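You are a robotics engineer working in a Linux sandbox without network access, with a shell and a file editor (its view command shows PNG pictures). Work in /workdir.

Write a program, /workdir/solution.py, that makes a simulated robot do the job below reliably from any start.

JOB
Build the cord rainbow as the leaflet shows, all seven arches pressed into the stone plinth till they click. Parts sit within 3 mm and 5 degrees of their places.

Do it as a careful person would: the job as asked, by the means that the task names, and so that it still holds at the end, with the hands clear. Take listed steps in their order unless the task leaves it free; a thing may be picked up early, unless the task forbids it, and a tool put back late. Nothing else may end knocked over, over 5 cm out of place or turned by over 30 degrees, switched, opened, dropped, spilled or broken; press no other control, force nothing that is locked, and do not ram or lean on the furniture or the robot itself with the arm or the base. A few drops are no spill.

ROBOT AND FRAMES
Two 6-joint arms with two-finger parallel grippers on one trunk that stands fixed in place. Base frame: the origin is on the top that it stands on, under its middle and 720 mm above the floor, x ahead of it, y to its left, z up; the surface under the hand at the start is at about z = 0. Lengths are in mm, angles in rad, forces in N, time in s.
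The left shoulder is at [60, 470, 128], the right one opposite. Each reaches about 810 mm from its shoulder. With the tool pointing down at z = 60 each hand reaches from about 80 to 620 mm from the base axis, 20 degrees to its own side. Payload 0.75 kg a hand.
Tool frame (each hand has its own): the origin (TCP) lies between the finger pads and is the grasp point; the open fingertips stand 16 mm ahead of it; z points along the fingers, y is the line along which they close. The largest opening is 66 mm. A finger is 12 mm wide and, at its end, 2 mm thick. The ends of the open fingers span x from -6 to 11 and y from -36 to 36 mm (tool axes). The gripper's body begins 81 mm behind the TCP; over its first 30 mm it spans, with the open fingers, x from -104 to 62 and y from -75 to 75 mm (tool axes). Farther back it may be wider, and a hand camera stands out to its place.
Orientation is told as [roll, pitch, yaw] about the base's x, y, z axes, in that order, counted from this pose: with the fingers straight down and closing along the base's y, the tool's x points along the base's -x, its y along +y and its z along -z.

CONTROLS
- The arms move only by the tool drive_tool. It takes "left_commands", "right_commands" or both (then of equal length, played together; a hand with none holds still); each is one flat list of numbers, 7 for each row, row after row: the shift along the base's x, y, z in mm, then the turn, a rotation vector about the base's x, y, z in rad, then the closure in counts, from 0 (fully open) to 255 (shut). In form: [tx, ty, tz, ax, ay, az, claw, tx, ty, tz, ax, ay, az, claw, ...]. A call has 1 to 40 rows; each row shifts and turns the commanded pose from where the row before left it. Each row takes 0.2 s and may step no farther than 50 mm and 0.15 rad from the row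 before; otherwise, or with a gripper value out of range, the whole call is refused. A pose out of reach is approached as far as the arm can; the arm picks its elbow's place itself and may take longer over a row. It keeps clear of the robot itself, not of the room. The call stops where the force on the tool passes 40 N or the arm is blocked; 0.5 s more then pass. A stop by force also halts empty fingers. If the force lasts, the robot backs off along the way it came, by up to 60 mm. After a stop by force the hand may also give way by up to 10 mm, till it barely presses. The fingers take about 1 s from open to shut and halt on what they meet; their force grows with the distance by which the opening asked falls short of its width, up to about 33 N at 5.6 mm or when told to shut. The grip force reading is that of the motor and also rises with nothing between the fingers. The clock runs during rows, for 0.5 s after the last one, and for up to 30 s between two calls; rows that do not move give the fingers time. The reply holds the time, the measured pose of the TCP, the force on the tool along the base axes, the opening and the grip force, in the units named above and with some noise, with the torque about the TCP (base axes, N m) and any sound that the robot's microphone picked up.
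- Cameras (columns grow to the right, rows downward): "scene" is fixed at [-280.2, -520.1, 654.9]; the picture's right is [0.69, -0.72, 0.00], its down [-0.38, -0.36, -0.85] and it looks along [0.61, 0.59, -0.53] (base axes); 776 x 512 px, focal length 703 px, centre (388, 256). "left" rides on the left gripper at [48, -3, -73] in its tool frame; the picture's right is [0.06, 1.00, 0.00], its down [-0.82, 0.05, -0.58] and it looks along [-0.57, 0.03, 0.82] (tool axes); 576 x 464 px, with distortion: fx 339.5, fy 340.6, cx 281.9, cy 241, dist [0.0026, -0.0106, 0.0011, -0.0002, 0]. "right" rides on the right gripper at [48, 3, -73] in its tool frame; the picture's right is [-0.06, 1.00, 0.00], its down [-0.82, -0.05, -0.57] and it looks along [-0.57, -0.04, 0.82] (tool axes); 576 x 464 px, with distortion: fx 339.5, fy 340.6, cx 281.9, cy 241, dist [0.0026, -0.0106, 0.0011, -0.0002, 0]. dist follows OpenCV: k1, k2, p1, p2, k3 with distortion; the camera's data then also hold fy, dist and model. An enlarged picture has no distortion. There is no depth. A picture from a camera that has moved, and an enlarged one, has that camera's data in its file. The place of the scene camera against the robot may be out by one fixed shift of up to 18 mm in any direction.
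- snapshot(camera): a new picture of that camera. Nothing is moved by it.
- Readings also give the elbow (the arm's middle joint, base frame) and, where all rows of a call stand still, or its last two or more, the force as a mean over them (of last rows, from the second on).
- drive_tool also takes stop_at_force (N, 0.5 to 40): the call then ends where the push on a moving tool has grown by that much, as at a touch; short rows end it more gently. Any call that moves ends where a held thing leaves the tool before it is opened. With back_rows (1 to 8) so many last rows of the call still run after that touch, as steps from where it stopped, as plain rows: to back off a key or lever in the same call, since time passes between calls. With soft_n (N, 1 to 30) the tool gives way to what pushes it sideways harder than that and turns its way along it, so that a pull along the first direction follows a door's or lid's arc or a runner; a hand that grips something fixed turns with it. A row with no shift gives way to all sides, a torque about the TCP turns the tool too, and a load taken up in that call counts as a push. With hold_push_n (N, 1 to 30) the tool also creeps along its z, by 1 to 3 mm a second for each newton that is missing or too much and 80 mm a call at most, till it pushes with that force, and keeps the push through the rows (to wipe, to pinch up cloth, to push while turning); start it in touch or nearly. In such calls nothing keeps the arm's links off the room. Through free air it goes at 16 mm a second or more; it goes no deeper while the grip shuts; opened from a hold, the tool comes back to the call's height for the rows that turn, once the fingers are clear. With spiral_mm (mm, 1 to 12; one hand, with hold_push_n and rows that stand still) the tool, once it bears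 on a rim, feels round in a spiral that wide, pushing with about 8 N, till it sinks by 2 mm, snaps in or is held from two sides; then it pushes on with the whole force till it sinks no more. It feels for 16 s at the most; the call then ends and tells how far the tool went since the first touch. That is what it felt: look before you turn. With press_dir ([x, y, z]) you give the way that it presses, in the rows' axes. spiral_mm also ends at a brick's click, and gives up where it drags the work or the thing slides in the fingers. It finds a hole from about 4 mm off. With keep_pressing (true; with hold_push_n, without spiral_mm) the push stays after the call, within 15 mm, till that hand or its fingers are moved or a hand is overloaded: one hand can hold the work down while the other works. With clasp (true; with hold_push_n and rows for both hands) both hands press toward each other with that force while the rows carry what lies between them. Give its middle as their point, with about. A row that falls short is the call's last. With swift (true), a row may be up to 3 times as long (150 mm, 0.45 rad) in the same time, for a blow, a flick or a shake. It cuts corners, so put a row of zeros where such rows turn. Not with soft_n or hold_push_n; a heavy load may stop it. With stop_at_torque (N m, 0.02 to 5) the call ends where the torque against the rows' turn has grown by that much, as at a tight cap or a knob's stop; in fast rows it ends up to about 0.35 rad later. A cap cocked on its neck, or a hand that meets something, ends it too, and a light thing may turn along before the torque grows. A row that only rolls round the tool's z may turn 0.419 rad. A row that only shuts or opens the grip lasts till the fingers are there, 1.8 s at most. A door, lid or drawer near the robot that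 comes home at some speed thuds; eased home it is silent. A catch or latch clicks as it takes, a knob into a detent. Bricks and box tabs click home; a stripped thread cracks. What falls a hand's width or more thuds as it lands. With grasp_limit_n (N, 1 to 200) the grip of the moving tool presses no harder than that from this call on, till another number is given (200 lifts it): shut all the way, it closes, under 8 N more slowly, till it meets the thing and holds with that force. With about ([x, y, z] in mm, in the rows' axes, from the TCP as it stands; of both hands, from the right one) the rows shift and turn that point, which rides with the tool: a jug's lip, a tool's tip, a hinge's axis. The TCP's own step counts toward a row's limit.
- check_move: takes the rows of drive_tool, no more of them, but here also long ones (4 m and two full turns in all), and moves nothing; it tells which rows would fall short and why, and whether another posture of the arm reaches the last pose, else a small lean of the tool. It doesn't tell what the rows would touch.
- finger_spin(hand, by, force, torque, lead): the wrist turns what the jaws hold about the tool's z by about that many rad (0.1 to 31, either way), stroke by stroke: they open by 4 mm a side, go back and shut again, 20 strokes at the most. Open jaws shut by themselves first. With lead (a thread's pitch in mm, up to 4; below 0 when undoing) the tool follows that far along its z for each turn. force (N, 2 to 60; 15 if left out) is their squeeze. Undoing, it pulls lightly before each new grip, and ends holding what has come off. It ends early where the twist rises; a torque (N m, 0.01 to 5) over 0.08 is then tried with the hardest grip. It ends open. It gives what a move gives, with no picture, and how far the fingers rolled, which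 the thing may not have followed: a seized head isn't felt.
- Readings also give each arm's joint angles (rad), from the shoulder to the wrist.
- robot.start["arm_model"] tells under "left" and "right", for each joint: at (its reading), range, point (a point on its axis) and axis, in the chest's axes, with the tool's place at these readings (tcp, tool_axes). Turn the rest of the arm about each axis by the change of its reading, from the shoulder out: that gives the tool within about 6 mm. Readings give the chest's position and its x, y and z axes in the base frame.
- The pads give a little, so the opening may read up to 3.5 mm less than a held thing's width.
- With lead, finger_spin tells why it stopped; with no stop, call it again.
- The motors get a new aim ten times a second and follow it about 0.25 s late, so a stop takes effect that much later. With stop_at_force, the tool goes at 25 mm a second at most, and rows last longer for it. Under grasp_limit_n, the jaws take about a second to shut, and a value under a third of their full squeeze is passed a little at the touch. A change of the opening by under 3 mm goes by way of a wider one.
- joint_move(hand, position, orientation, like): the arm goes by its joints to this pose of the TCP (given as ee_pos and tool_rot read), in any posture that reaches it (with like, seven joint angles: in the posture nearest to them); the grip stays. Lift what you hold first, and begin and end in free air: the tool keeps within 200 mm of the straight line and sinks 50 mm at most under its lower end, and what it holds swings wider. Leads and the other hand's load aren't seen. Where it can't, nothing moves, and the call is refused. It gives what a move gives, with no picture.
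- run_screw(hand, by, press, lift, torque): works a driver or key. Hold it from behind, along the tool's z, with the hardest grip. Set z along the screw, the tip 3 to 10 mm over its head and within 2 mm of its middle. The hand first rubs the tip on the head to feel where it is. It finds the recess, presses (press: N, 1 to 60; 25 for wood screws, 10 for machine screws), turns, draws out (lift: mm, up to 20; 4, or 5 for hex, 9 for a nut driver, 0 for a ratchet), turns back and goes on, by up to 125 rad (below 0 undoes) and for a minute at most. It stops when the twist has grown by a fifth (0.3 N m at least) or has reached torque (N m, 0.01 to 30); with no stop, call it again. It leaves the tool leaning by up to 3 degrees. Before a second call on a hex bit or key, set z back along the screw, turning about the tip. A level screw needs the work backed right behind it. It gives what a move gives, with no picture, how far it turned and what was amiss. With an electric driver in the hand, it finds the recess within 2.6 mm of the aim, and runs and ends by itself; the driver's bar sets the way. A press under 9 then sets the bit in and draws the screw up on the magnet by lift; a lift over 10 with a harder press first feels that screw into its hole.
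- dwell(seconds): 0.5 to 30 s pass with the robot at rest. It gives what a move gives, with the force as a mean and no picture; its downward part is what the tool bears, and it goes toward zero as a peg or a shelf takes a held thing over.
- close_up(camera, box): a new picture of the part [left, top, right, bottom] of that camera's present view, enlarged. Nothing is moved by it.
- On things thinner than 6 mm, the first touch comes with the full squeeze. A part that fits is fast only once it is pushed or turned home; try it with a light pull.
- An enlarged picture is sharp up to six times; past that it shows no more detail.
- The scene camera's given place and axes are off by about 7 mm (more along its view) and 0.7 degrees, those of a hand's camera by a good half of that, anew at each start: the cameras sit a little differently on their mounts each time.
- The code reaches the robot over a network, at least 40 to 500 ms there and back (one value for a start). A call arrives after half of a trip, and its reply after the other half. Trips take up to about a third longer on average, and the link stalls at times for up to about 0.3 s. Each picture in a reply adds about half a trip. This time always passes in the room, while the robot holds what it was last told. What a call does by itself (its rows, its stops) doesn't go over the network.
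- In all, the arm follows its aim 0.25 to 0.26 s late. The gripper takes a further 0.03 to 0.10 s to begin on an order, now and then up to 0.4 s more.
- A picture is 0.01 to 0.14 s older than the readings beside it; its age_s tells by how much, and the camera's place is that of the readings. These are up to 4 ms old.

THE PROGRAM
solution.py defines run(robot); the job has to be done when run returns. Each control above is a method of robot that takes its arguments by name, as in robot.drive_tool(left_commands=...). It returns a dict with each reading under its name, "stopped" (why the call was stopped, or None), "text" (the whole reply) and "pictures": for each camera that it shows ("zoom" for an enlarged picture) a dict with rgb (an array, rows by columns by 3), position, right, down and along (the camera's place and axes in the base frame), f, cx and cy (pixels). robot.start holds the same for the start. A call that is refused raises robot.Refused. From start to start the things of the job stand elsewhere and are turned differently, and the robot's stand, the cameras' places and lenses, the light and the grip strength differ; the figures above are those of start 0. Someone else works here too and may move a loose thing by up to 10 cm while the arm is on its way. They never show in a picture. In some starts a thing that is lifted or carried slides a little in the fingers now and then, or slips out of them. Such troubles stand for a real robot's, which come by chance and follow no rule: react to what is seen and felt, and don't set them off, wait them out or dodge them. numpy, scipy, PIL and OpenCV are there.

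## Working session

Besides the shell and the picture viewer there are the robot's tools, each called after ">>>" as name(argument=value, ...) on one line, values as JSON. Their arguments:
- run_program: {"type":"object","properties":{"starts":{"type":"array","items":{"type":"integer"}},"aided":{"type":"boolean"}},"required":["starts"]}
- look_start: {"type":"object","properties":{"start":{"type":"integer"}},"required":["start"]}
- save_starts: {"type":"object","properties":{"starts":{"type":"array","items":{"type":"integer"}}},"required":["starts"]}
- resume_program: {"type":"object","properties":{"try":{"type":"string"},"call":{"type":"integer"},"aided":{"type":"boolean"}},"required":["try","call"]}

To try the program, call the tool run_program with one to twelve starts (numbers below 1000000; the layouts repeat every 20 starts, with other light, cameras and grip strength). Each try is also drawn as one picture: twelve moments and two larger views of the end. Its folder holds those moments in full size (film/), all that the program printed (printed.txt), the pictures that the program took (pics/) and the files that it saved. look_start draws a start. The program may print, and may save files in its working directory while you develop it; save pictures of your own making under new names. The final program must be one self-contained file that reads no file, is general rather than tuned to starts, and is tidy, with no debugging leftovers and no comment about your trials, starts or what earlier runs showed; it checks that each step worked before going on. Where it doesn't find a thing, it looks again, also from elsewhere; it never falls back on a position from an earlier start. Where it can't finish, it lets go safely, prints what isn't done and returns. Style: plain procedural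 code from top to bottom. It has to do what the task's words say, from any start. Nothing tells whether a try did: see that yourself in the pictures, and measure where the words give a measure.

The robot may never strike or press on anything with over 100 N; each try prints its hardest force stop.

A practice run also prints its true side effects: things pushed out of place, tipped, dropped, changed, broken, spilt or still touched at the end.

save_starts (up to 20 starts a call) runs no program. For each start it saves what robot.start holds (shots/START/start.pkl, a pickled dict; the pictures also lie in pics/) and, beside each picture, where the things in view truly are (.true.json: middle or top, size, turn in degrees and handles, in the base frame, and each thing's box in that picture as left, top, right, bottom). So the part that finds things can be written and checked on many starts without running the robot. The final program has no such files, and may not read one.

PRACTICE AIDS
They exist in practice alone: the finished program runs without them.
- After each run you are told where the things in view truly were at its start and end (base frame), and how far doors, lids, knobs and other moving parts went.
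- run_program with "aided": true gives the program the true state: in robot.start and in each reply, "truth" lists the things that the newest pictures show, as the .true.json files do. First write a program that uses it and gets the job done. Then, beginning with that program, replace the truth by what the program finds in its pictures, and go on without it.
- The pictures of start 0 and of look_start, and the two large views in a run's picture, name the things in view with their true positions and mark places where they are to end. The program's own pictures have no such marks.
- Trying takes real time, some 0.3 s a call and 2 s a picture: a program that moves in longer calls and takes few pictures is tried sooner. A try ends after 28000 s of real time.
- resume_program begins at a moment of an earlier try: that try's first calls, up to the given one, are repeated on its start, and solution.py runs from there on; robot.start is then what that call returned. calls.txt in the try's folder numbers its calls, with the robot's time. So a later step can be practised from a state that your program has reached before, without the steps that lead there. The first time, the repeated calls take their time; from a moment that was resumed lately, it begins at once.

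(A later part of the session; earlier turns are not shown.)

View /workdir/w/scenes8.png

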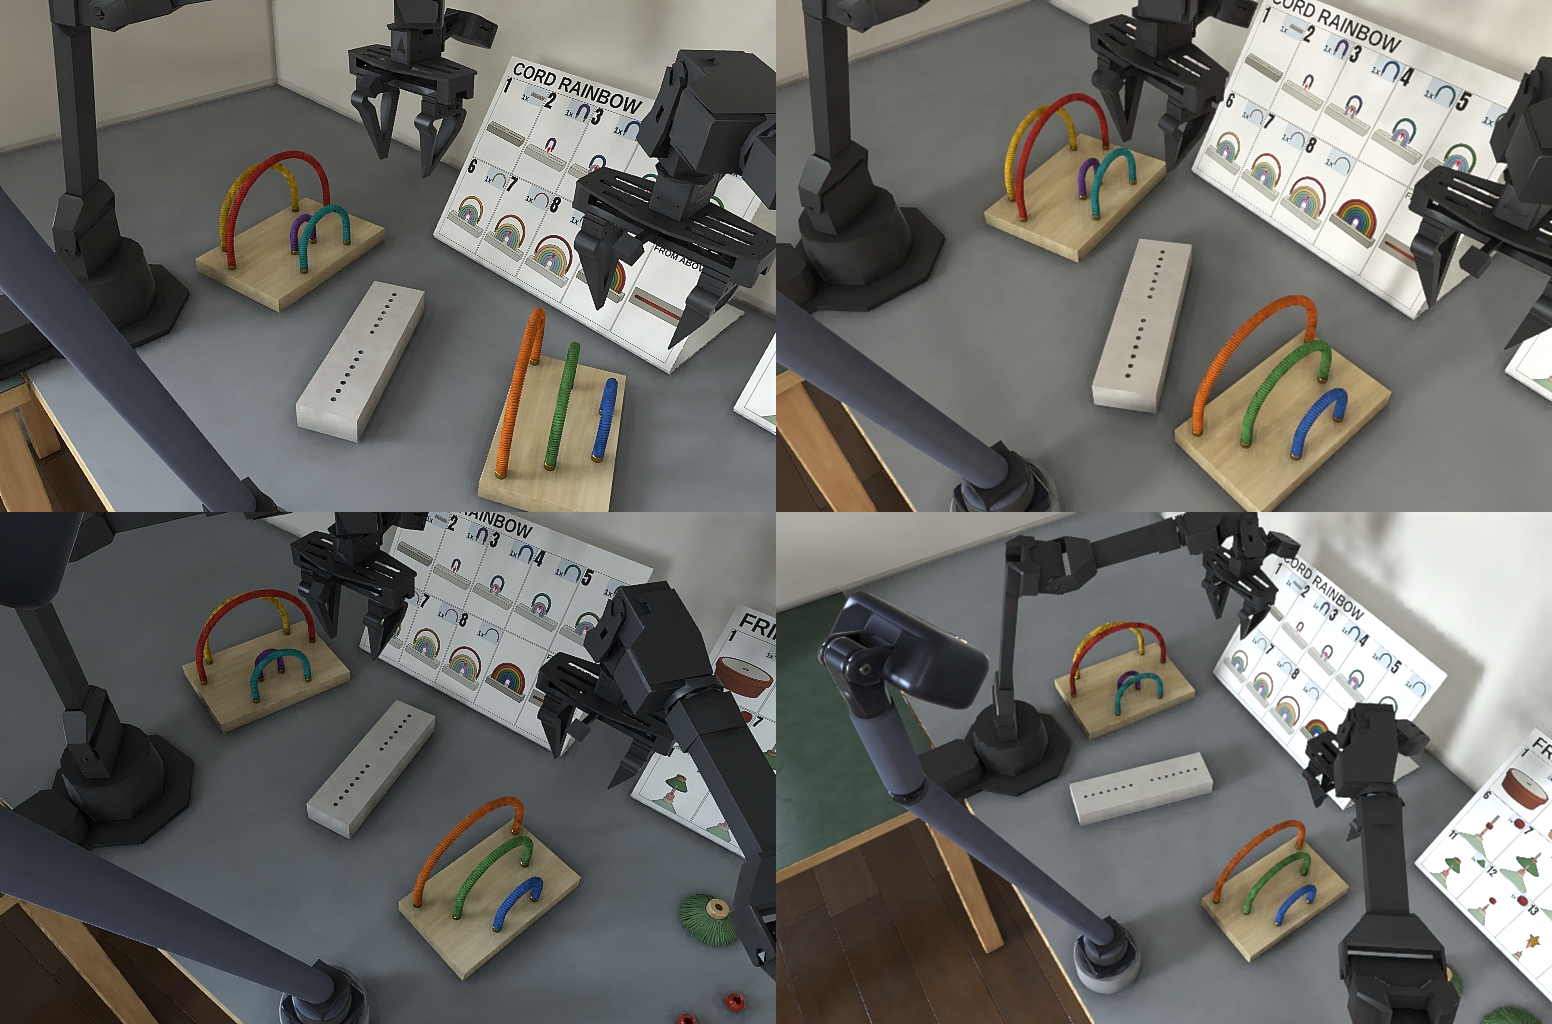

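View /workdir/w/scenes12.png

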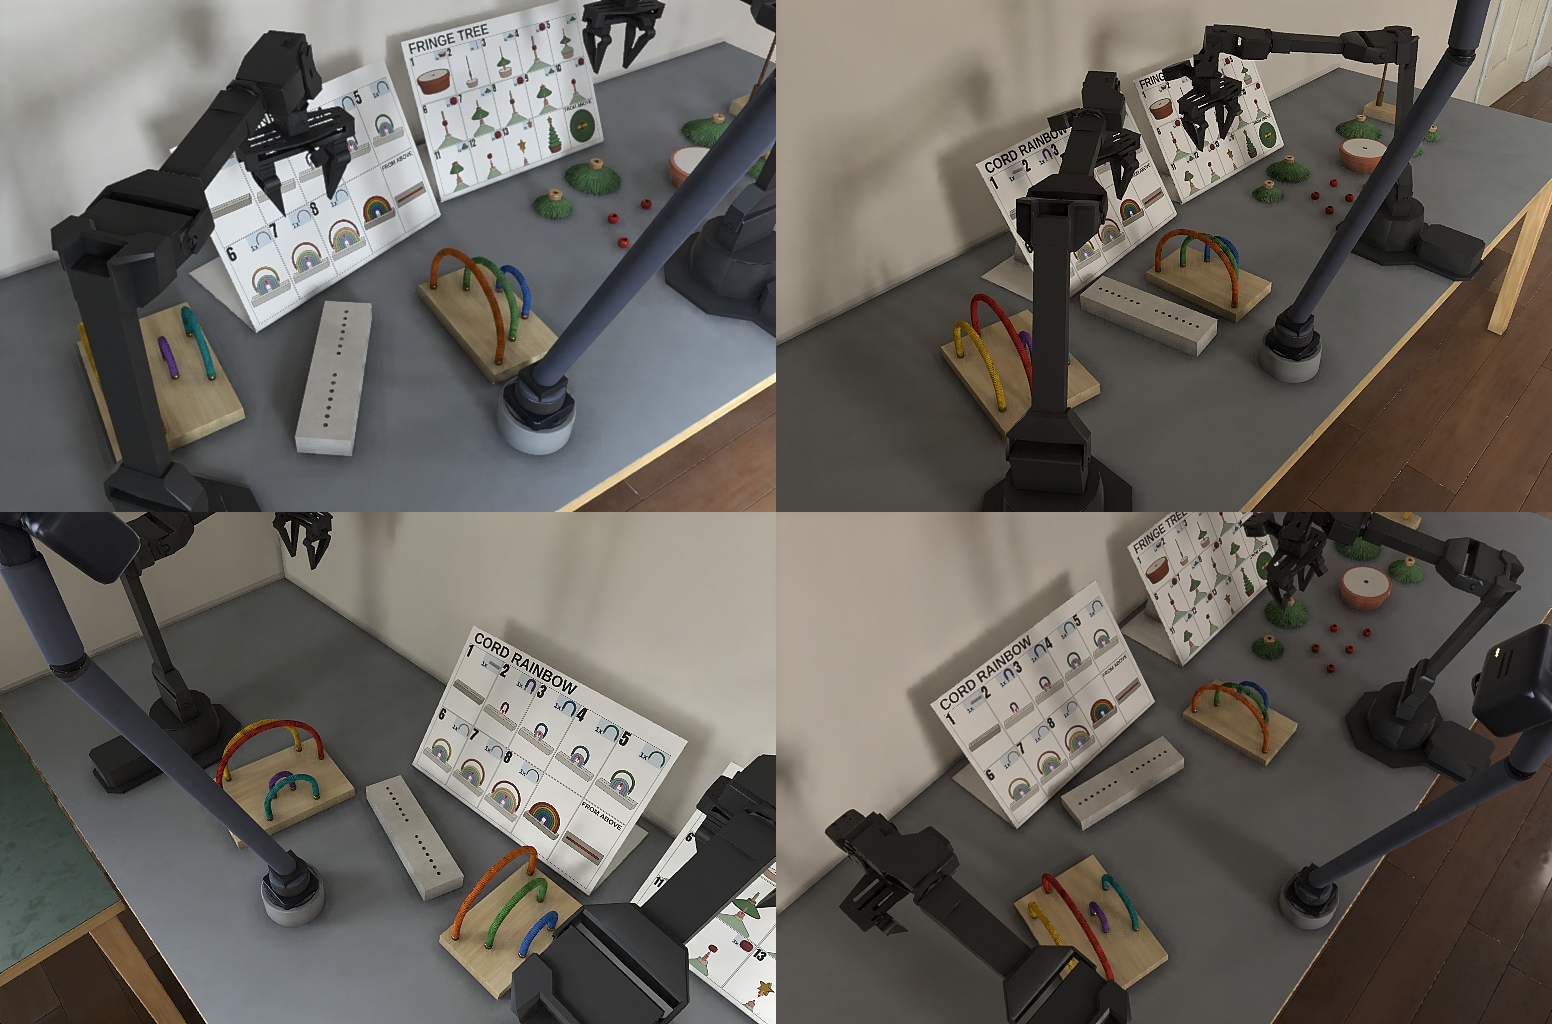

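View /workdir/w/scenes16.png

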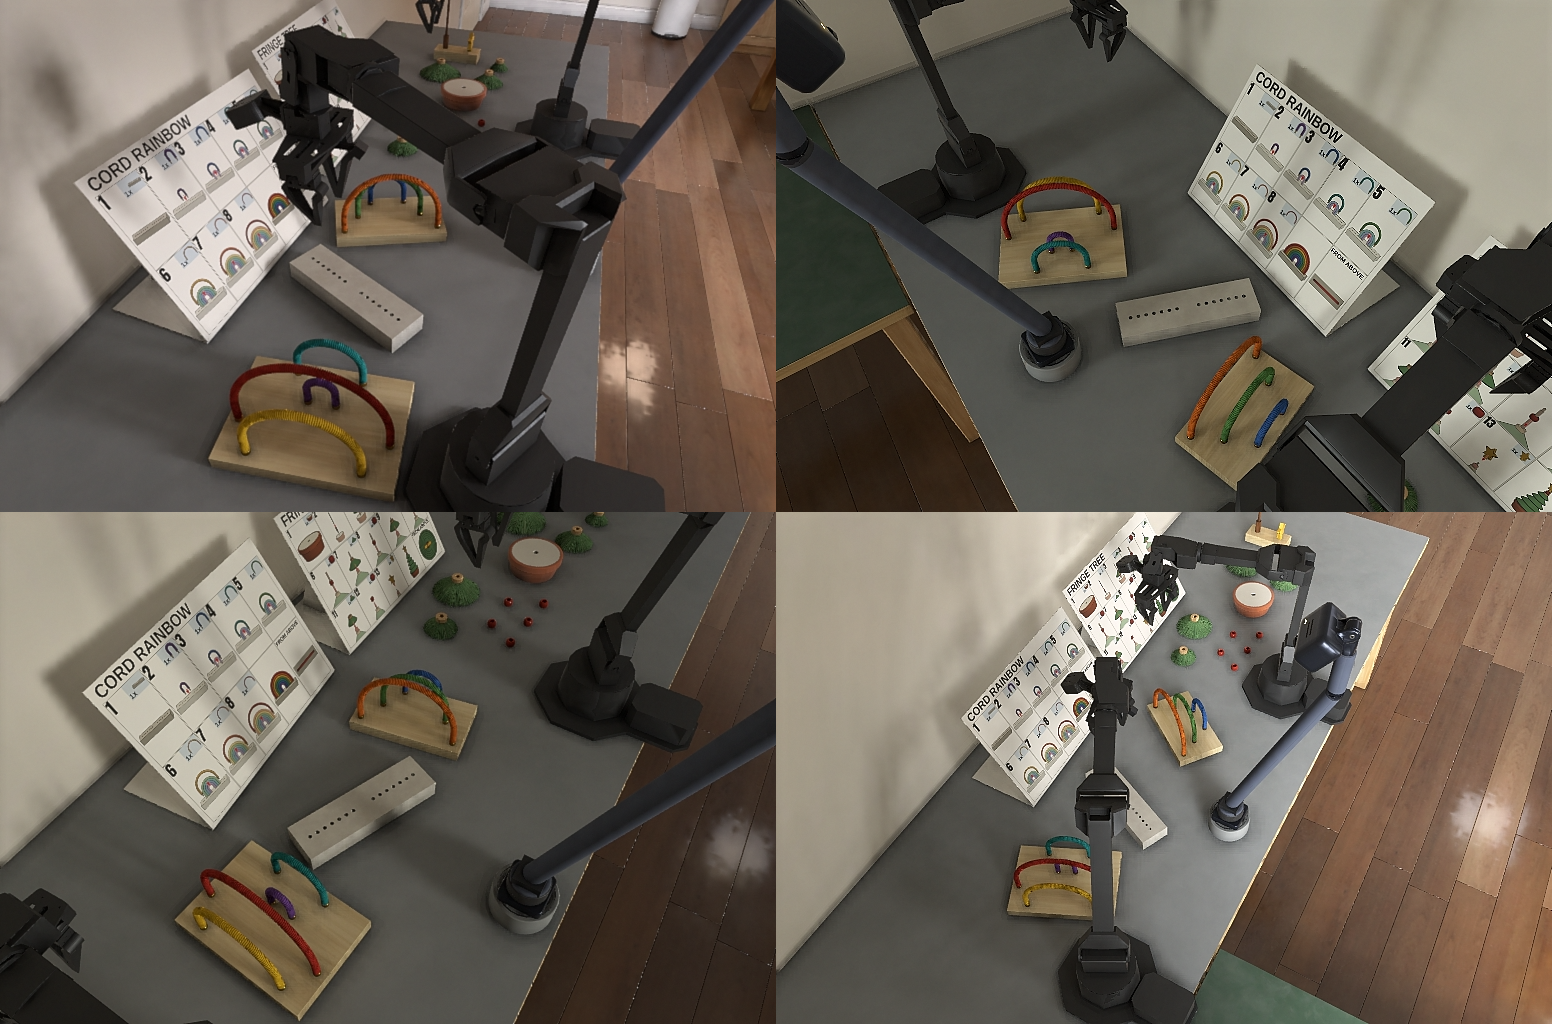

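```bash
cd /workdir; cat > solution.py <<'E'
import numpy as np
def run(robot):
    print(robot.start.get('truth'))
    for box in ([330,55,600,320],[350,75,470,165],[460,95,590,225],[335,150,470,260],[430,195,560,300],[290,295,450,450],[270,245,350,340],[480,390,600,480],[380,300,440,350]):
        r=robot.close_up(camera='scene',box=box)
        print(r['text'])
        print({k:(v if k!='rgb' else v.shape) for k,v in r['pictures']['zoom'].items()})
    r=robot.snapshot(camera='left')
    print(r.keys(), r['text'])
E
```

```text
(no output)
```

>>> run_program(starts=[0], aided=true)

```text
start 0: the program ran to its end; ended at 4 s after 10 calls; force stops 0; side effects: none; picture: runs/003_start0/film.png
truly, at the start (base frame, mm): stone plinth middle [223.0, -3.0, 17.0], turned -168.0 degrees; purple cord arch middle [242.0, 185.0, 43.0], turned 20.0 degrees; blue cord arch middle [327.0, -243.0, 50.0], turned 39.0 degrees; teal cord arch middle [257.0, 143.0, 57.0], turned 20.0 degrees; green cord arch middle [300.0, -209.0, 64.0], turned 39.0 degrees; yellow cord arch middle [212.0, 267.0, 71.0], turned 20.0 degrees; orange cord arch middle [272.0, -175.0, 78.0], turned 39.0 degrees; red cord arch middle [227.0, 226.0, 85.0], turned 20.0 degrees; small fringe tier middle [360.0, -450.0, 18.0], turned -159.0 degrees; arch rack middle [300.0, -209.0, 11.0], turned -51.0 degrees; tree leaflet middle [579.0, -490.0, 133.0], turned -90.0 degrees; large fringe tier middle [390.0, -580.0, 22.0], turned 127.0 degrees; arch rack middle [235.0, 205.0, 11.0], turned -70.0 degrees; rainbow leaflet middle [573.0, 145.0, 133.0], turned -93.0 degrees
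truly, at the end (base frame, mm): stone plinth middle [223.0, -3.0, 17.0], turned -168.0 degrees; purple cord arch middle [242.0, 185.0, 43.0], turned 20.0 degrees; blue cord arch middle [327.0, -243.0, 50.0], turned 39.0 degrees; teal cord arch middle [257.0, 143.0, 57.0], turned 20.0 degrees; green cord arch middle [300.0, -209.0, 64.0], turned 39.0 degrees; yellow cord arch middle [212.0, 267.0, 71.0], turned 20.0 degrees; orange cord arch middle [272.0, -175.0, 78.0], turned 39.0 degrees; red cord arch middle [227.0, 226.0, 85.0], turned 20.0 degrees; small fringe tier middle [360.0, -450.0, 18.0], turned -159.0 degrees; arch rack middle [300.0, -209.0, 11.0], turned -51.0 degrees; tree leaflet middle [579.0, -490.0, 133.0], turned -90.0 degrees; large fringe tier middle [390.0, -580.0, 22.0], turned 127.0 degrees; arch rack middle [235.0, 205.0, 11.0], turned -70.0 degrees; rainbow leaflet middle [573.0, 145.0, 133.0], turned -93.0 degrees
)}
5.69 times; it has an f, cx and cy of its own
{'position': array([-280.2, -520.1,  654.9]), 'right': array([ 0.691 , -0.7228,  0.    ]), 'down': array([-0.3802, -0.3634, -0.8505]), 'along': array([ 0.6148,  0.5877, -0.5259]), 'f': 4001.3, 'cx': 262.8, 'cy': 1029.7, 'age_s': 0.049, 'rgb': (512, 776, 3)}
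3.94 times; it has an f, cx and cy of its own
{'position': array([-280.2, -520.1,  654.9]), 'right': array([ 0.691 , -0.7228,  0.    ]), 'down': array([-0.3802, -0.3634, -0.8505]), 'along': array([ 0.6148,  0.5877, -0.5259]), 'f': 2770.1, 'cx': -151.6, 'cy': 634.1, 'age_s': 0.08, 'rgb': (512, 776, 3)}
4.65 times; it has an f, cx and cy of its own
{'position': array([-280.2, -520.1,  654.9]), 'right': array([ 0.691 , -0.7228,  0.    ]), 'down': array([-0.3802, -0.3634, -0.8505]), 'along': array([ 0.6148,  0.5877, -0.5259]), 'f': 3273.8, 'cx': 320.5, 'cy': 493.4, 'age_s': 0.045, 'rgb': (512, 776, 3)}
4.88 times; it has an f, cx and cy of its own
{'position': array([-280.2, -520.1,  654.9]), 'right': array([ 0.691 , -0.7228,  0.    ]), 'down': array([-0.3802, -0.3634, -0.8505]), 'along': array([ 0.6148,  0.5877, -0.5259]), 'f': 3429.7, 'cx': -133.8, 'cy': 297.4, 'age_s': 0.056, 'rgb': (512, 776, 3)}
3.30 times; it has an f, cx and cy of its own
{'position': array([-280.2, -520.1,  654.9]), 'right': array([ 0.691 , -0.7228,  0.    ]), 'down': array([-0.3802, -0.3634, -0.8505]), 'along': array([ 0.6148,  0.5877, -0.5259]), 'f': 2323.3, 'cx': 447.5, 'cy': -128.8, 'age_s': 0.087, 'rgb': (512, 776, 3)}
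5.39 times; it has an f, cx and cy of its own
{'position': array([-280.2, -520.1,  654.9]), 'right': array([ 0.691 , -0.7228,  0.    ]), 'down': array([-0.3802, -0.3634, -0.8505]), 'along': array([ 0.6148,  0.5877, -0.5259]), 'f': 3790.7, 'cx': 808.4, 'cy': 59.3, 'age_s': 0.062, 'rgb': (512, 776, 3)}
5.69 times; it has an f, cx and cy of its own
{'position': array([-280.2, -520.1,  654.9]), 'right': array([ 0.691 , -0.7228,  0.    ]), 'down': array([-0.3802, -0.3634, -0.8505]), 'along': array([ 0.6148,  0.5877, -0.5259]), 'f': 4001.3, 'cx': -476.7, 'cy': -762.3, 'age_s': 0.093, 'rgb': (512, 776, 3)}
10.24 times; it has an f, cx and cy of its own
{'position': array([-280.2, -520.1,  654.9]), 'right': array([ 0.691 , -0.7228,  0.    ]), 'down': array([-0.3802, -0.3634, -0.8505]), 'along': array([ 0.6148,  0.5877, -0.5259]), 'f': 7202.3, 'cx': 162.7, 'cy': -450.6, 'age_s': 0.048, 'rgb': (512, 776, 3)}
dict_keys(['stopped', 'text', 'taken', 'truth', 'pictures']) taken
```

```bash
cd /workdir; ls runs/003_start0 runs/003_start0/*; head -c 1500 runs/003_start0/printed.txt; cat runs/003_start0/calls.txt | head -20; python3 -c "
from PIL import Image
import glob
f=sorted(glob.glob('runs/003_start0/pics/*zoom*.png')); print(f)
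M=Image.new('RGB',(776*2,512*2))
for i,k in enumerate([1,2,3,4]): M.paste(Image.open(f[k]),((i%2)*776,(i//2)*512))
M.save('w/a.png')
for i,k in enumerate([5,6,7,8]): M.paste(Image.open(f[k]),((i%2)*776,(i//2)*512))
M.save('w/b.png')
"
```

```text
runs/003_start0/calls.txt
runs/003_start0/film.png
runs/003_start0/printed.txt
runs/003_start0/solution.py

runs/003_start0:
calls.txt
film
film.png
pics
printed.txt
solution.py

runs/003_start0/film:
00_0s.png
01_0s.png
02_0s.png
03_0s.png
04_0s.png
05_0s.png
06_4s.png
07_4s.png
08_4s.png
09_4s.png
10_4s.png
11_4s.png

runs/003_start0/pics:
000_left.json
000_left.png
000_right.json
000_right.png
000_scene.json
000_scene.png
001_zoom.json
001_zoom.png
002_zoom.json
002_zoom.png
003_zoom.json
003_zoom.png
004_zoom.json
004_zoom.png
005_zoom.json
005_zoom.png
006_zoom.json
006_zoom.png
007_zoom.json
007_zoom.png
008_zoom.json
008_zoom.png
009_zoom.json
009_zoom.png
010_left.json
010_left.png
[{'name': 'stone plinth', 'centre': [223.0, -3.0, 17.0], 'size': [250.0, 72.0, 34.0], 'yaw': -168.0, 'tilt': 0, 'foot_top_z': [0.0, 34.0]}, {'name': 'purple cord arch', 'centre': [242.0, 185.0, 43.0], 'size': [55.0, 12.0, 72.0], 'yaw': 20.0, 'tilt': 0, 'foot_top_z': [7.0, 79.0]}, {'name': 'blue cord arch', 'centre': [327.0, -243.0, 50.0], 'size': [83.0, 12.0, 86.0], 'yaw': 39.0, 'tilt': 0, 'foot_top_z': [7.0, 93.0]}, {'name': 'teal cord arch', 'centre': [257.0, 143.0, 57.0], 'size': [109.0, 12.0, 100.0], 'yaw': 20.0, 'tilt': 0, 'foot_top_z': [7.0, 107.0]}, {'name': 'green cord arch', 'centre': [300.0, -209.0, 64.0], 'size': [137.0, 12.0, 114.0], 'yaw': 39.0, 'tilt': 0, 'foot_top_z': [7.0, 121.0]}, {'name': 'yellow cord arch', 'centre': [212.0, 267.0, 71.0], 'size': [165.0, 12.0, 128.0], 'yaw': 20.0, 'tilt': 0, 'foot_top_z': [7.0, 135.0]}, {'name':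 'orange cord arch', 'centre': [272.0, -175.0, 78.0], 'size': [193.0, 12.0, 142.0], 'yaw': 39.0, 'tilt': 0, 'foot_top_z': [7.0, 149.0]}, {'name': 'red cord arch', 'centre': [227.0, 226.0, 85.0], 'size': [221.0, 12.0, 156.0], 'yaw': 20.0, 'tilt': 0, 'foot_top_z': [7.0, 163.0]}, {'name': 'small fringe tier', 'centre': [360.0, -450.0, 18.0], 'size': [79.0, 79.0, 36.0], 'yaw': -159.0, 'tilt': 0, 'foot_top_z': [0.0, 36.0]}, {'name': 'arch rack', 'centre': [300.0, -209.0, 11.0], 'size': [124.0, 212.0, 22.0], 'yaw': -51.0, 'tilt': 0, 'foot_top_z': [0.0, 22.0]}, {'name': 'tree leaflet', 'centre': [579.0, -490.0, 133.0], 'size': [420.0, 193.01 0.2 s close_up
2 0.6 s close_up
3 1.0 s close_up
4 1.5 s close_up
5 1.9 s close_up
6 2.3 s close_up
7 2.8 s close_up
8 3.2 s close_up
9 3.6 s close_up
10 4.0 s snapshot
['runs/003_start0/pics/001_zoom.png', 'runs/003_start0/pics/002_zoom.png', 'runs/003_start0/pics/003_zoom.png', 'runs/003_start0/pics/004_zoom.png', 'runs/003_start0/pics/005_zoom.png', 'runs/003_start0/pics/006_zoom.png', 'runs/003_start0/pics/007_zoom.png', 'runs/003_start0/pics/008_zoom.png', 'runs/003_start0/pics/009_zoom.png']
```

View /workdir/w/a.png

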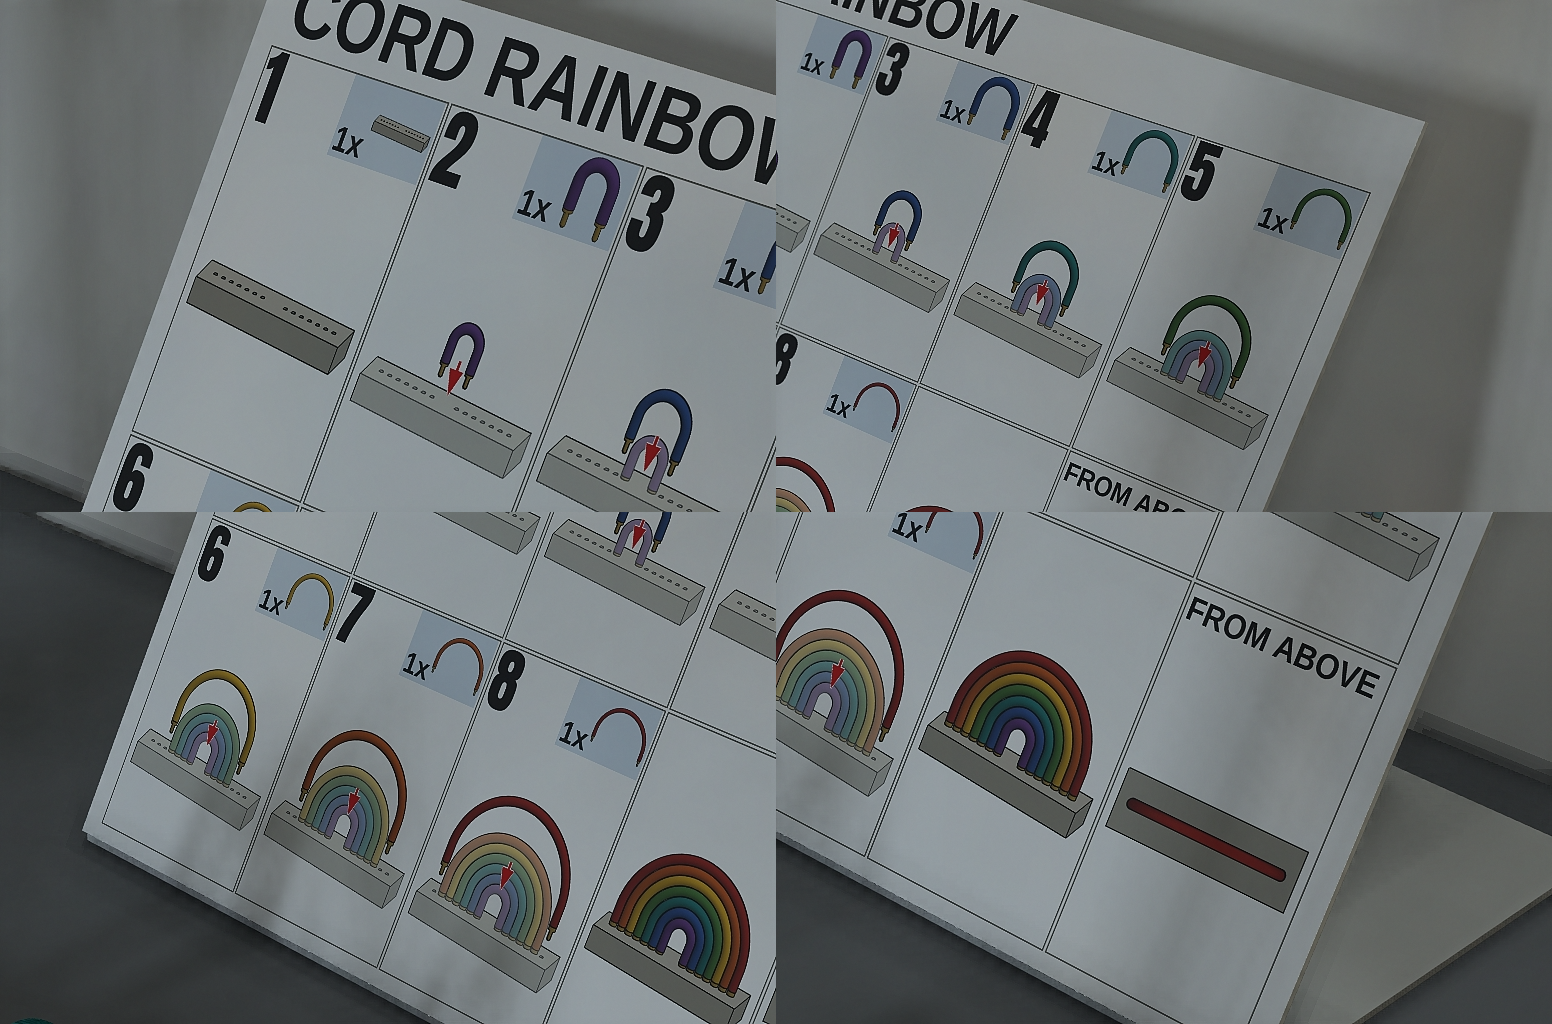

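View /workdir/w/b.png

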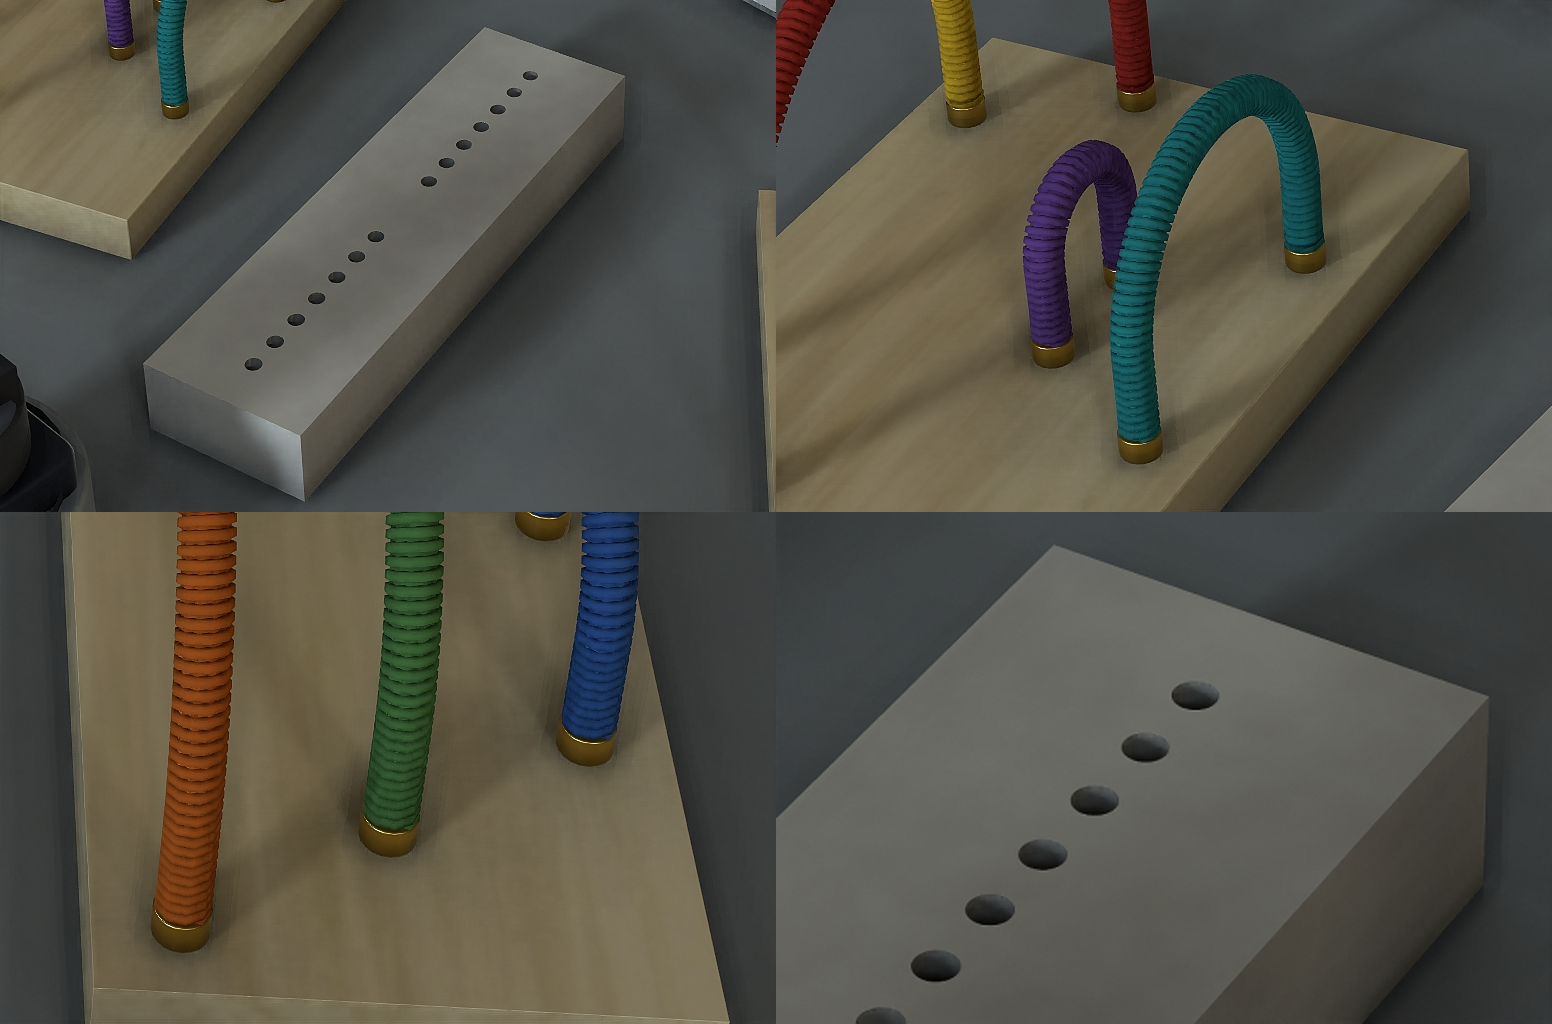

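```bash
cd /workdir; cat > solution.py <<'E'
import numpy as np, time
def run(robot):
    def show(tag,r):
        print(tag,r['time'],r['left_ee_pos'],r['left_tool_rot'],r['left_ft_force'],r['left_width'],r['left_gripper_force'],r['stopped'],list(r.get('pictures',{})))
    r=robot.drive_tool(left_commands=[0,0,0,0,0,0,0]); print(r['text']); print(r.keys()); show('zero',r)
    r=robot.drive_tool(left_commands=[0,0,0,0,0,0,0]); show('zero',r)
    r=robot.dwell(seconds=1); print(r['text'])
    r=robot.check_move(left_commands=[-100,-300,0,0,0,0,0]); print(r)
    r=robot.drive_tool(left_commands=[-15,-40,0,0,0,0,0]*10); show('move -150,-400',r)
    r=robot.dwell(seconds=1); show('dwell',r)
    r=robot.dwell(seconds=2); show('dwell',r)
    for ax in range(3):
      for s in (2,2,2,2,-2,-2,-2,-2):
        row=[0]*7; row[ax]=s
        r=robot.drive_tool(left_commands=row+[0]*14); show(f'ax{ax} {s}',r)
    for c in (64,128,170,210,255):
        r=robot.drive_tool(left_commands=[0,0,0,0,0,0,c]); show(f'claw {c}',r)
        robot.snapshot(camera='left')
    r=robot.joint_move(hand='left',position=[250,100,250],orientation=[0,0,0.5]); print(r['text'])
    r=robot.drive_tool(left_commands=[0,0,0,0,0,0,255]); show('zero',r)
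E
```

```text
(no output)
```

>>> run_program(starts=[0], aided=true)

```text
start 0: the program ran to its end; ended at 55 s after 43 calls; force stops 0; side effects: none; picture: runs/004_start0/film.png
truly, at the start (base frame, mm): stone plinth middle [223.0, -3.0, 17.0], turned -168.0 degrees; purple cord arch middle [242.0, 185.0, 43.0], turned 20.0 degrees; blue cord arch middle [327.0, -243.0, 50.0], turned 39.0 degrees; teal cord arch middle [257.0, 143.0, 57.0], turned 20.0 degrees; green cord arch middle [300.0, -209.0, 64.0], turned 39.0 degrees; yellow cord arch middle [212.0, 267.0, 71.0], turned 20.0 degrees; orange cord arch middle [272.0, -175.0, 78.0], turned 39.0 degrees; red cord arch middle [227.0, 226.0, 85.0], turned 20.0 degrees; small fringe tier middle [360.0, -450.0, 18.0], turned -159.0 degrees; arch rack middle [300.0, -209.0, 11.0], turned -51.0 degrees; tree leaflet middle [579.0, -490.0, 133.0], turned -90.0 degrees; large fringe tier middle [390.0, -580.0, 22.0], turned 127.0 degrees; arch rack middle [235.0, 205.0, 11.0], turned -70.0 degrees; rainbow leaflet middle [573.0, 145.0, 133.0], turned -93.0 degrees
truly, at the end (base frame, mm): stone plinth middle [223.0, -3.0, 17.0], turned -168.0 degrees; purple cord arch middle [242.0, 185.0, 43.0], turned 20.0 degrees; blue cord arch middle [327.0, -243.0, 50.0], turned 39.0 degrees; teal cord arch middle [257.0, 143.0, 57.0], turned 20.0 degrees; green cord arch middle [300.0, -209.0, 64.0], turned 39.0 degrees; yellow cord arch middle [212.0, 267.0, 71.0], turned 20.0 degrees; orange cord arch middle [272.0, -175.0, 78.0], turned 39.0 degrees; red cord arch middle [227.0, 226.0, 85.0], turned 20.0 degrees; arch rack middle [235.0, 205.0, 11.0], turned -70.0 degrees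; small fringe tier middle [360.0, -450.0, 18.0], turned -159.0 degrees; arch rack middle [300.0, -209.0, 11.0], turned -51.0 degrees; tree leaflet middle [579.0, -490.0, 133.0], turned -90.0 degrees; large fringe tier middle [390.0, -580.0, 22.0], turned 127.0 degrees; rainbow leaflet middle [573.0, 145.0, 133.0], turned -93.0 degrees
02] [7.1, -16.9, 9.4] 65.9 0.0 None []
ax1 2 26.4 [246.7, 70.5, 260.1] [0.042, 0.012, 0.002] [8.7, -20.7, 8.9] 65.9 0.1 None []
ax1 2 27.7 [247.2, 72.1, 260.4] [0.042, 0.012, 0.002] [9.0, -20.3, 9.6] 65.9 0.0 None []
ax1 -2 29.1 [247.2, 72.2, 260.6] [0.042, 0.012, 0.002] [1.1, -3.4, -1.7] 65.9 0.1 None []
ax1 -2 30.5 [247.3, 72.0, 262.3] [0.038, 0.01, 0.002] [-2.2, 6.0, -9.1] 65.9 0.0 None []
ax1 -2 31.8 [247.7, 71.0, 267.2] [0.028, 0.005, 0.002] [-4.7, 11.4, -10.7] 65.9 0.1 None []
ax1 -2 33.2 [247.3, 70.2, 270.1] [0.021, 0.002, 0.0] [-6.5, 14.9, -11.5] 65.9 0.0 None []
ax2 2 34.6 [246.7, 70.2, 272.7] [0.019, 0.002, 0.001] [-6.7, 15.0, -12.2] 65.9 0.1 None []
ax2 2 36.0 [246.5, 70.2, 275.6] [0.018, 0.0, 0.002] [-7.6, 17.7, -12.1] 65.9 0.0 None []
ax2 2 37.3 [246.0, 70.3, 278.5] [0.016, 0.0, 0.0] [-8.0, 16.9, -12.4] 65.9 0.0 None []
ax2 2 38.7 [246.2, 70.0, 281.2] [0.014, 0.0, 0.0] [-8.4, 18.1, -12.2] 65.9 0.1 None []
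ax2 -2 40.1 [246.7, 69.3, 281.2] [0.012, -0.002, 0.0] [1.6, -3.1, 6.3] 65.9 0.0 None []
ax2 -2 41.5 [246.8, 68.8, 277.2] [0.015, 0.0, 0.0] [2.8, -5.5, 6.4] 65.9 0.0 None []
ax2 -2 42.9 [247.1, 68.3, 275.0] [0.015, 0.0, 0.0] [3.9, -7.1, 9.9] 65.9 0.0 None []
ax2 -2 44.2 [246.8, 67.9, 270.3] [0.02, 0.002, 0.002] [5.0, -9.6, 8.8] 65.9 0.1 None []
claw 64 45.4 [246.6, 67.9, 270.1] [0.021, 0.004, 0.002] [2.7, -4.8, 3.7] 49.1 0.0 None []
claw 128 47.0 [246.4, 67.9, 269.9] [0.021, 0.004, 0.0] [1.8, -3.9, 4.3] 33.2 0.1 None []
claw 170 48.6 [246.5, 68.0, 269.7] [0.021, 0.005, 0.0] [2.0, -3.8, 3.9] 22.0 0.0 None []
claw 210 50.2 [246.3, 68.0, 269.5] [0.021, 0.005, 0.0] [2.3, -4.3, 3.2] 12.0 0.0 None []
claw 255 51.8 [246.3, 67.6, 269.4] [0.021, 0.004, 0.0] [-0.5, 3.0, -2.1] 0.0 26.0 None []
time: 53.5
left_ee_pos: [250.9, 95.4, 234.2]
left_tool_rot: [0.042, -0.003, 0.489]
left_ft_force: [8.3, -17.4, 6.5]
left_wrist_torque: [0.26, 0.02, -0.02]
left_width: 0.0
left_gripper_force: 25.3
left_joint angles: [1.1, 0.244, 0.0, 1.229, -0.002, 1.71, 1.588]
left_elbow: [119.6, 353.0, 406.5]
right_ee_pos: [341.6, -378.5, 278.4]
right_tool_rot: [-0.004, 0.005, 0.002]
right_ft_force: [0.0, 0.1, 0.5]
right_wrist_torque: [-0.02, 0.0, 0.02]
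right_width: 66.1
right_gripper_force: 0.1
right_joint angles: [0.314, -0.194, 0.0, 1.618, -0.002, 1.724, 0.311]
right_elbow: [61.7, -467.9, 434.4]
chest position: [-0.0, 0.0, 127.9]
chest axes: [[1.0, 0.0, 0.0], [0.0, 1.0, 0.0], [0.0, 0.0, 1.0]]
zero 54.5 [251.4, 96.2, 233.4] [0.039, 0.0, 0.495] [7.7, -18.1, 7.1] 0.0 26.4 None []
```

```bash
cd /workdir; d=$(ls -d runs/* | tail -1); cat $d/printed.txt | cut -c1-400; ls $d/pics | head -30
```

```text
time: 0.9
left_ee_pos: [396.0, 469.4, 273.2]
left_tool_rot: [0.002, 0.011, 0.002]
left_ft_force: [-5.6, 0.4, -4.6]
left_mean force: [-5.21, -0.08, -4.61]
left_wrist_torque: [0.02, -0.31, 0.01]
left_width: 65.9
left_gripper_force: 0.0
left_joint angles: [0.002, -0.061, 0.0, 1.491, -0.002, 1.723, 0.002]
left_elbow: [101.4, 468.3, 429.7]
right_ee_pos: [341.8, -378.2, 278.6]
right_tool_rot: [-0.004, 0.007, 0.004]
right_ft_force: [3.3, 1.2, 4.8]
right_mean force: [3.19, 1.0, 4.1]
right_wrist_torque: [-0.14, 0.3, 0.0]
right_width: 66.1
right_gripper_force: 0.1
right_joint angles: [0.316, -0.192, 0.0, 1.614, -0.002, 1.728, 0.311]
right_elbow: [59.5, -470.2, 435.2]
left joints allow a turn about the tool's z of: [2.967, -2.967]
chest position: [-0.0, 0.0, 127.9]
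chest axes: [[1.0, 0.0, 0.0], [0.0, 1.0, 0.0], [0.0, 0.0, 1.0]]
dict_keys(['stopped', 'text', 'time', 'left_ee_pos', 'left_tool_rot', 'left_ft_force', 'left_mean force', 'left_wrist_torque', 'left_width', 'left_gripper_force', 'left_joint angles', 'left_elbow', 'right_ee_pos', 'right_tool_rot', 'right_ft_force', 'right_mean force', 'right_wrist_torque', 'right_width', 'right_gripper_force', 'right_joint angles', 'right_elbow', "left joints allow a turn about t
zero 0.9 [396.0, 469.4, 273.2] [0.002, 0.011, 0.002] [-5.6, 0.4, -4.6] 65.9 0.0 None []
zero 1.9 [396.0, 469.4, 273.3] [0.002, 0.011, 0.002] [-5.2, -0.7, -3.8] 65.9 0.1 None []
time: 3.6
left_ee_pos: [396.1, 469.4, 273.5]
left_tool_rot: [0.002, 0.011, 0.0]
left_ft_force: [-4.8, 0.6, -4.0]
left_mean force: [-4.4, 0.04, -3.64]
left_wrist_torque: [0.02, -0.24, -0.01]
left_width: 65.9
left_gripper_force: 0.1
left_joint angles: [0.002, -0.059, 0.0, 1.491, -0.002, 1.723, 0.002]
left_elbow: [101.4, 468.3, 429.7]
right_ee_pos: [341.8, -378.2, 278.3]
right_tool_rot: [-0.004, 0.007, 0.004]
right_ft_force: [3.5, 0.0, 3.6]
right_mean force: [2.85, 0.71, 3.23]
right_wrist_torque: [-0.11, 0.3, 0.01]
right_width: 66.1
right_gripper_force: 0.0
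right_joint angles: [0.316, -0.192, 0.0, 1.614, -0.002, 1.726, 0.311]
right_elbow: [59.5, -470.2, 435.2]
chest position: [-0.0, 0.0, 127.9]
chest axes: [[1.0, 0.0, 0.0], [0.0, 1.0, 0.0], [0.0, 0.0, 1.0]]
{'stopped': None, 'text': 'every row is in reach', 'every row is in reach': '', 'truth': [{'name': 'stone plinth', 'centre': [223.0, -3.0, 17.0], 'size': [250.0, 72.0, 34.0], 'yaw': -168.0, 'tilt': 0, 'foot_top_z': [0.0, 34.0]}, {'name': 'purple cord arch', 'centre': [242.0, 185.0, 43.0], 'size': [55.0, 12.0, 72.0], 'yaw': 20.0, 'tilt': 0, 'foot_top_z': [7.0, 79.0]}, {'name': 'blue cord arch', 'ce
move -150,-400 6.7 [245.8, 74.2, 271.6] [0.016, -0.002, 0.0] [-7.3, 15.9, -11.1] 65.9 0.2 None []
dwell 8.5 [246.1, 72.1, 271.1] [0.016, -0.002, 0.002] [-7.6, 16.8, -10.1] 65.9 0.3 None []
dwell 11.2 [246.0, 71.8, 271.4] [0.014, -0.002, 0.0] [-4.6, 13.3, -8.3] 65.9 0.1 None []
ax0 2 12.6 [246.3, 71.1, 272.1] [0.016, 0.0, 0.0] [-9.4, 17.7, -12.2] 65.9 0.0 None []
ax0 2 14.0 [247.8, 71.2, 271.8] [0.016, 0.0, 0.002] [-8.8, 15.7, -10.0] 65.9 0.0 None []
ax0 2 15.3 [250.2, 69.9, 272.4] [0.016, 0.0, 0.002] [-8.6, 18.0, -11.9] 65.9 0.0 None []
ax0 2 16.7 [252.0, 69.7, 272.9] [0.016, 0.0, 0.002] [-9.2, 16.7, -10.7] 65.9 0.0 None []
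ax0 -2 18.1 [252.0, 69.6, 272.8] [0.016, 0.0, 0.002] [0.0, 0.7, 2.8] 65.9 0.1 None []
ax0 -2 19.5 [250.8, 69.3, 272.4] [0.016, 0.0, 0.0] [4.2, -6.6, 8.2] 65.9 0.0 None []
ax0 -2 20.9 [249.3, 68.5, 272.3] [0.016, 0.0, 0.0] [4.0, -6.3, 6.9] 65.9 0.1 None []
ax0 -2 22.2 [247.9, 68.1, 271.3] [0.019, 0.002, 0.002] [4.0, -6.7, 5.2] 65.9 0.1 None []
ax1 2 23.6 [247.5, 69.0, 266.4] [0.029, 0.005, 0.002] [6.6, -14.8, 9.8] 65.9 0.2 None []
ax1 2 25.0 [246.9, 69.7, 264.3] [0.035, 0.008, 0.002] [7.1, -16.9, 9.4] 65.9 0.0 None []
ax1 2 26.4 [246.7, 70.5, 260.1] [0.042, 0.012, 0.002] [8.7, -20.7, 8.9] 65.9 0.1 None []
ax1 2 27.7 [247.2, 72.1, 260.4] [0.042, 0.012, 0.002] [9.0, -20.3, 9.6] 65.9 0.0 None []
ax1 -2 29.1 [247.2, 72.2, 260.6] [0.042, 0.012, 0.002] [1.1, -3.4, -1.7] 65.9 0.1 None []
ax1 -2 30.5 [247.3, 72.0, 262.3] [0.038, 0.01, 0.002] [-2.2, 6.0, -9.1] 65.9 0.0 None []
ax1 -2 31.8 [247.7, 71.0, 267.2] [0.028, 0.005, 0.002] [-4.7, 11.4, -10.7] 65.9 0.1 None []
ax1 -2 33.2 [247.3, 70.2, 270.1] [0.021, 0.002, 0.0] [-6.5, 14.9, -11.5] 65.9 0.0 None []
ax2 2 34.6 [246.7, 70.2, 272.7] [0.019, 0.002, 0.001] [-6.7, 15.0, -12.2] 65.9 0.1 None []
ax2 2 36.0 [246.5, 70.2, 275.6] [0.018, 0.0, 0.002] [-7.6, 17.7, -12.1] 65.9 0.0 None []
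ax2 2 37.3 [246.0, 70.3, 278.5] [0.016, 0.0, 0.0] [-8.0, 16.9, -12.4] 65.9 0.0 None []
ax2 2 38.7 [246.2, 70.0, 281.2] [0.014, 0.0, 0.0] [-8.4, 18.1, -12.2] 65.9 0.1 None []
ax2 -2 40.1 [246.7, 69.3, 281.2] [0.012, -0.002, 0.0] [1.6, -3.1, 6.3] 65.9 0.0 None []
ax2 -2 41.5 [246.8, 68.8, 277.2] [0.015, 0.0, 0.0] [2.8, -5.5, 6.4] 65.9 0.0 None []
ax2 -2 42.9 [247.1, 68.3, 275.0] [0.015, 0.0, 0.0] [3.9, -7.1, 9.9] 65.9 0.0 None []
ax2 -2 44.2 [246.8, 67.9, 270.3] [0.02, 0.002, 0.002] [5.0, -9.6, 8.8] 65.9 0.1 None []
claw 64 45.4 [246.6, 67.9, 270.1] [0.021, 0.004, 0.002] [2.7, -4.8, 3.7] 49.1 0.0 None []
claw 128 47.0 [246.4, 67.9, 269.9] [0.021, 0.004, 0.0] [1.8, -3.9, 4.3] 33.2 0.1 None []
claw 170 48.6 [246.5, 68.0, 269.7] [0.021, 0.005, 0.0] [2.0, -3.8, 3.9] 22.0 0.0 None []
claw 210 50.2 [246.3, 68.0, 269.5] [0.021, 0.005, 0.0] [2.3, -4.3, 3.2] 12.0 0.0 None []
claw 255 51.8 [246.3, 67.6, 269.4] [0.021, 0.004, 0.0] [-0.5, 3.0, -2.1] 0.0 26.0 None []
time: 53.5
left_ee_pos: [250.9, 95.4, 234.2]
left_tool_rot: [0.042, -0.003, 0.489]
left_ft_force: [8.3, -17.4, 6.5]
left_wrist_torque: [0.26, 0.02, -0.02]
left_width: 0.0
left_gripper_force: 25.3
left_joint angles: [1.1, 0.244, 0.0, 1.229, -0.002, 1.71, 1.588]
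left_elbow: [119.6, 353.0, 406.5]
right_ee_pos: [341.6, -378.5, 278.4]
right_tool_rot: [-0.004, 0.005, 0.002]
right_ft_force: [0.0, 0.1, 0.5]
right_wrist_torque: [-0.02, 0.0, 0.02]
right_width: 66.1
right_gripper_force: 0.1
right_joint angles: [0.314, -0.194, 0.0, 1.618, -0.002, 1.724, 0.311]
right_elbow: [61.7, -467.9, 434.4]
chest position: [-0.0, 0.0, 127.9]
chest axes: [[1.0, 0.0, 0.0], [0.0, 1.0, 0.0], [0.0, 0.0, 1.0]]
zero 54.5 [251.4, 96.2, 233.4] [0.039, 0.0, 0.495] [7.7, -18.1, 7.1] 0.0 26.4 None []
000_left.json
000_left.png
000_right.json
000_right.png
000_scene.json
000_scene.png
041_left.json
041_left.png
043_left.json
043_left.png
045_left.json
045_left.png
047_left.json
047_left.png
050_left.json
050_left.png
```

```bash
cd /workdir; cat > w/mont.py <<'E'
import sys
from PIL import Image
out,cols=sys.argv[1],int(sys.argv[2]); fs=sys.argv[3:]
ims=[Image.open(f).convert('RGB') for f in fs]
w=max(i.width for i in ims); h=max(i.height for i in ims)
rows=(len(ims)+cols-1)//cols
M=Image.new('RGB',(w*cols,h*rows))
for k,i in enumerate(ims): M.paste(i,((k%cols)*w,(k//cols)*h))
if M.width>1600: M=M.resize((1600,int(M.height*1600/M.width)),Image.LANCZOS)
M.save(out)
E
python3 w/mont.py w/a.png 2 runs/004_start0/pics/04[137]_left.png runs/004_start0/pics/050_left.png; tail -12 runs/004_start0/calls.txt
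```

```text
32 45.4 s drive_tool
33 45.7 s snapshot
34 47.0 s drive_tool
35 47.3 s snapshot
36 48.6 s drive_tool
37 48.9 s snapshot
38 50.2 s drive_tool
39 50.5 s snapshot
40 51.8 s drive_tool
41 52.1 s snapshot
42 53.5 s joint_move
43 54.5 s drive_tool
```

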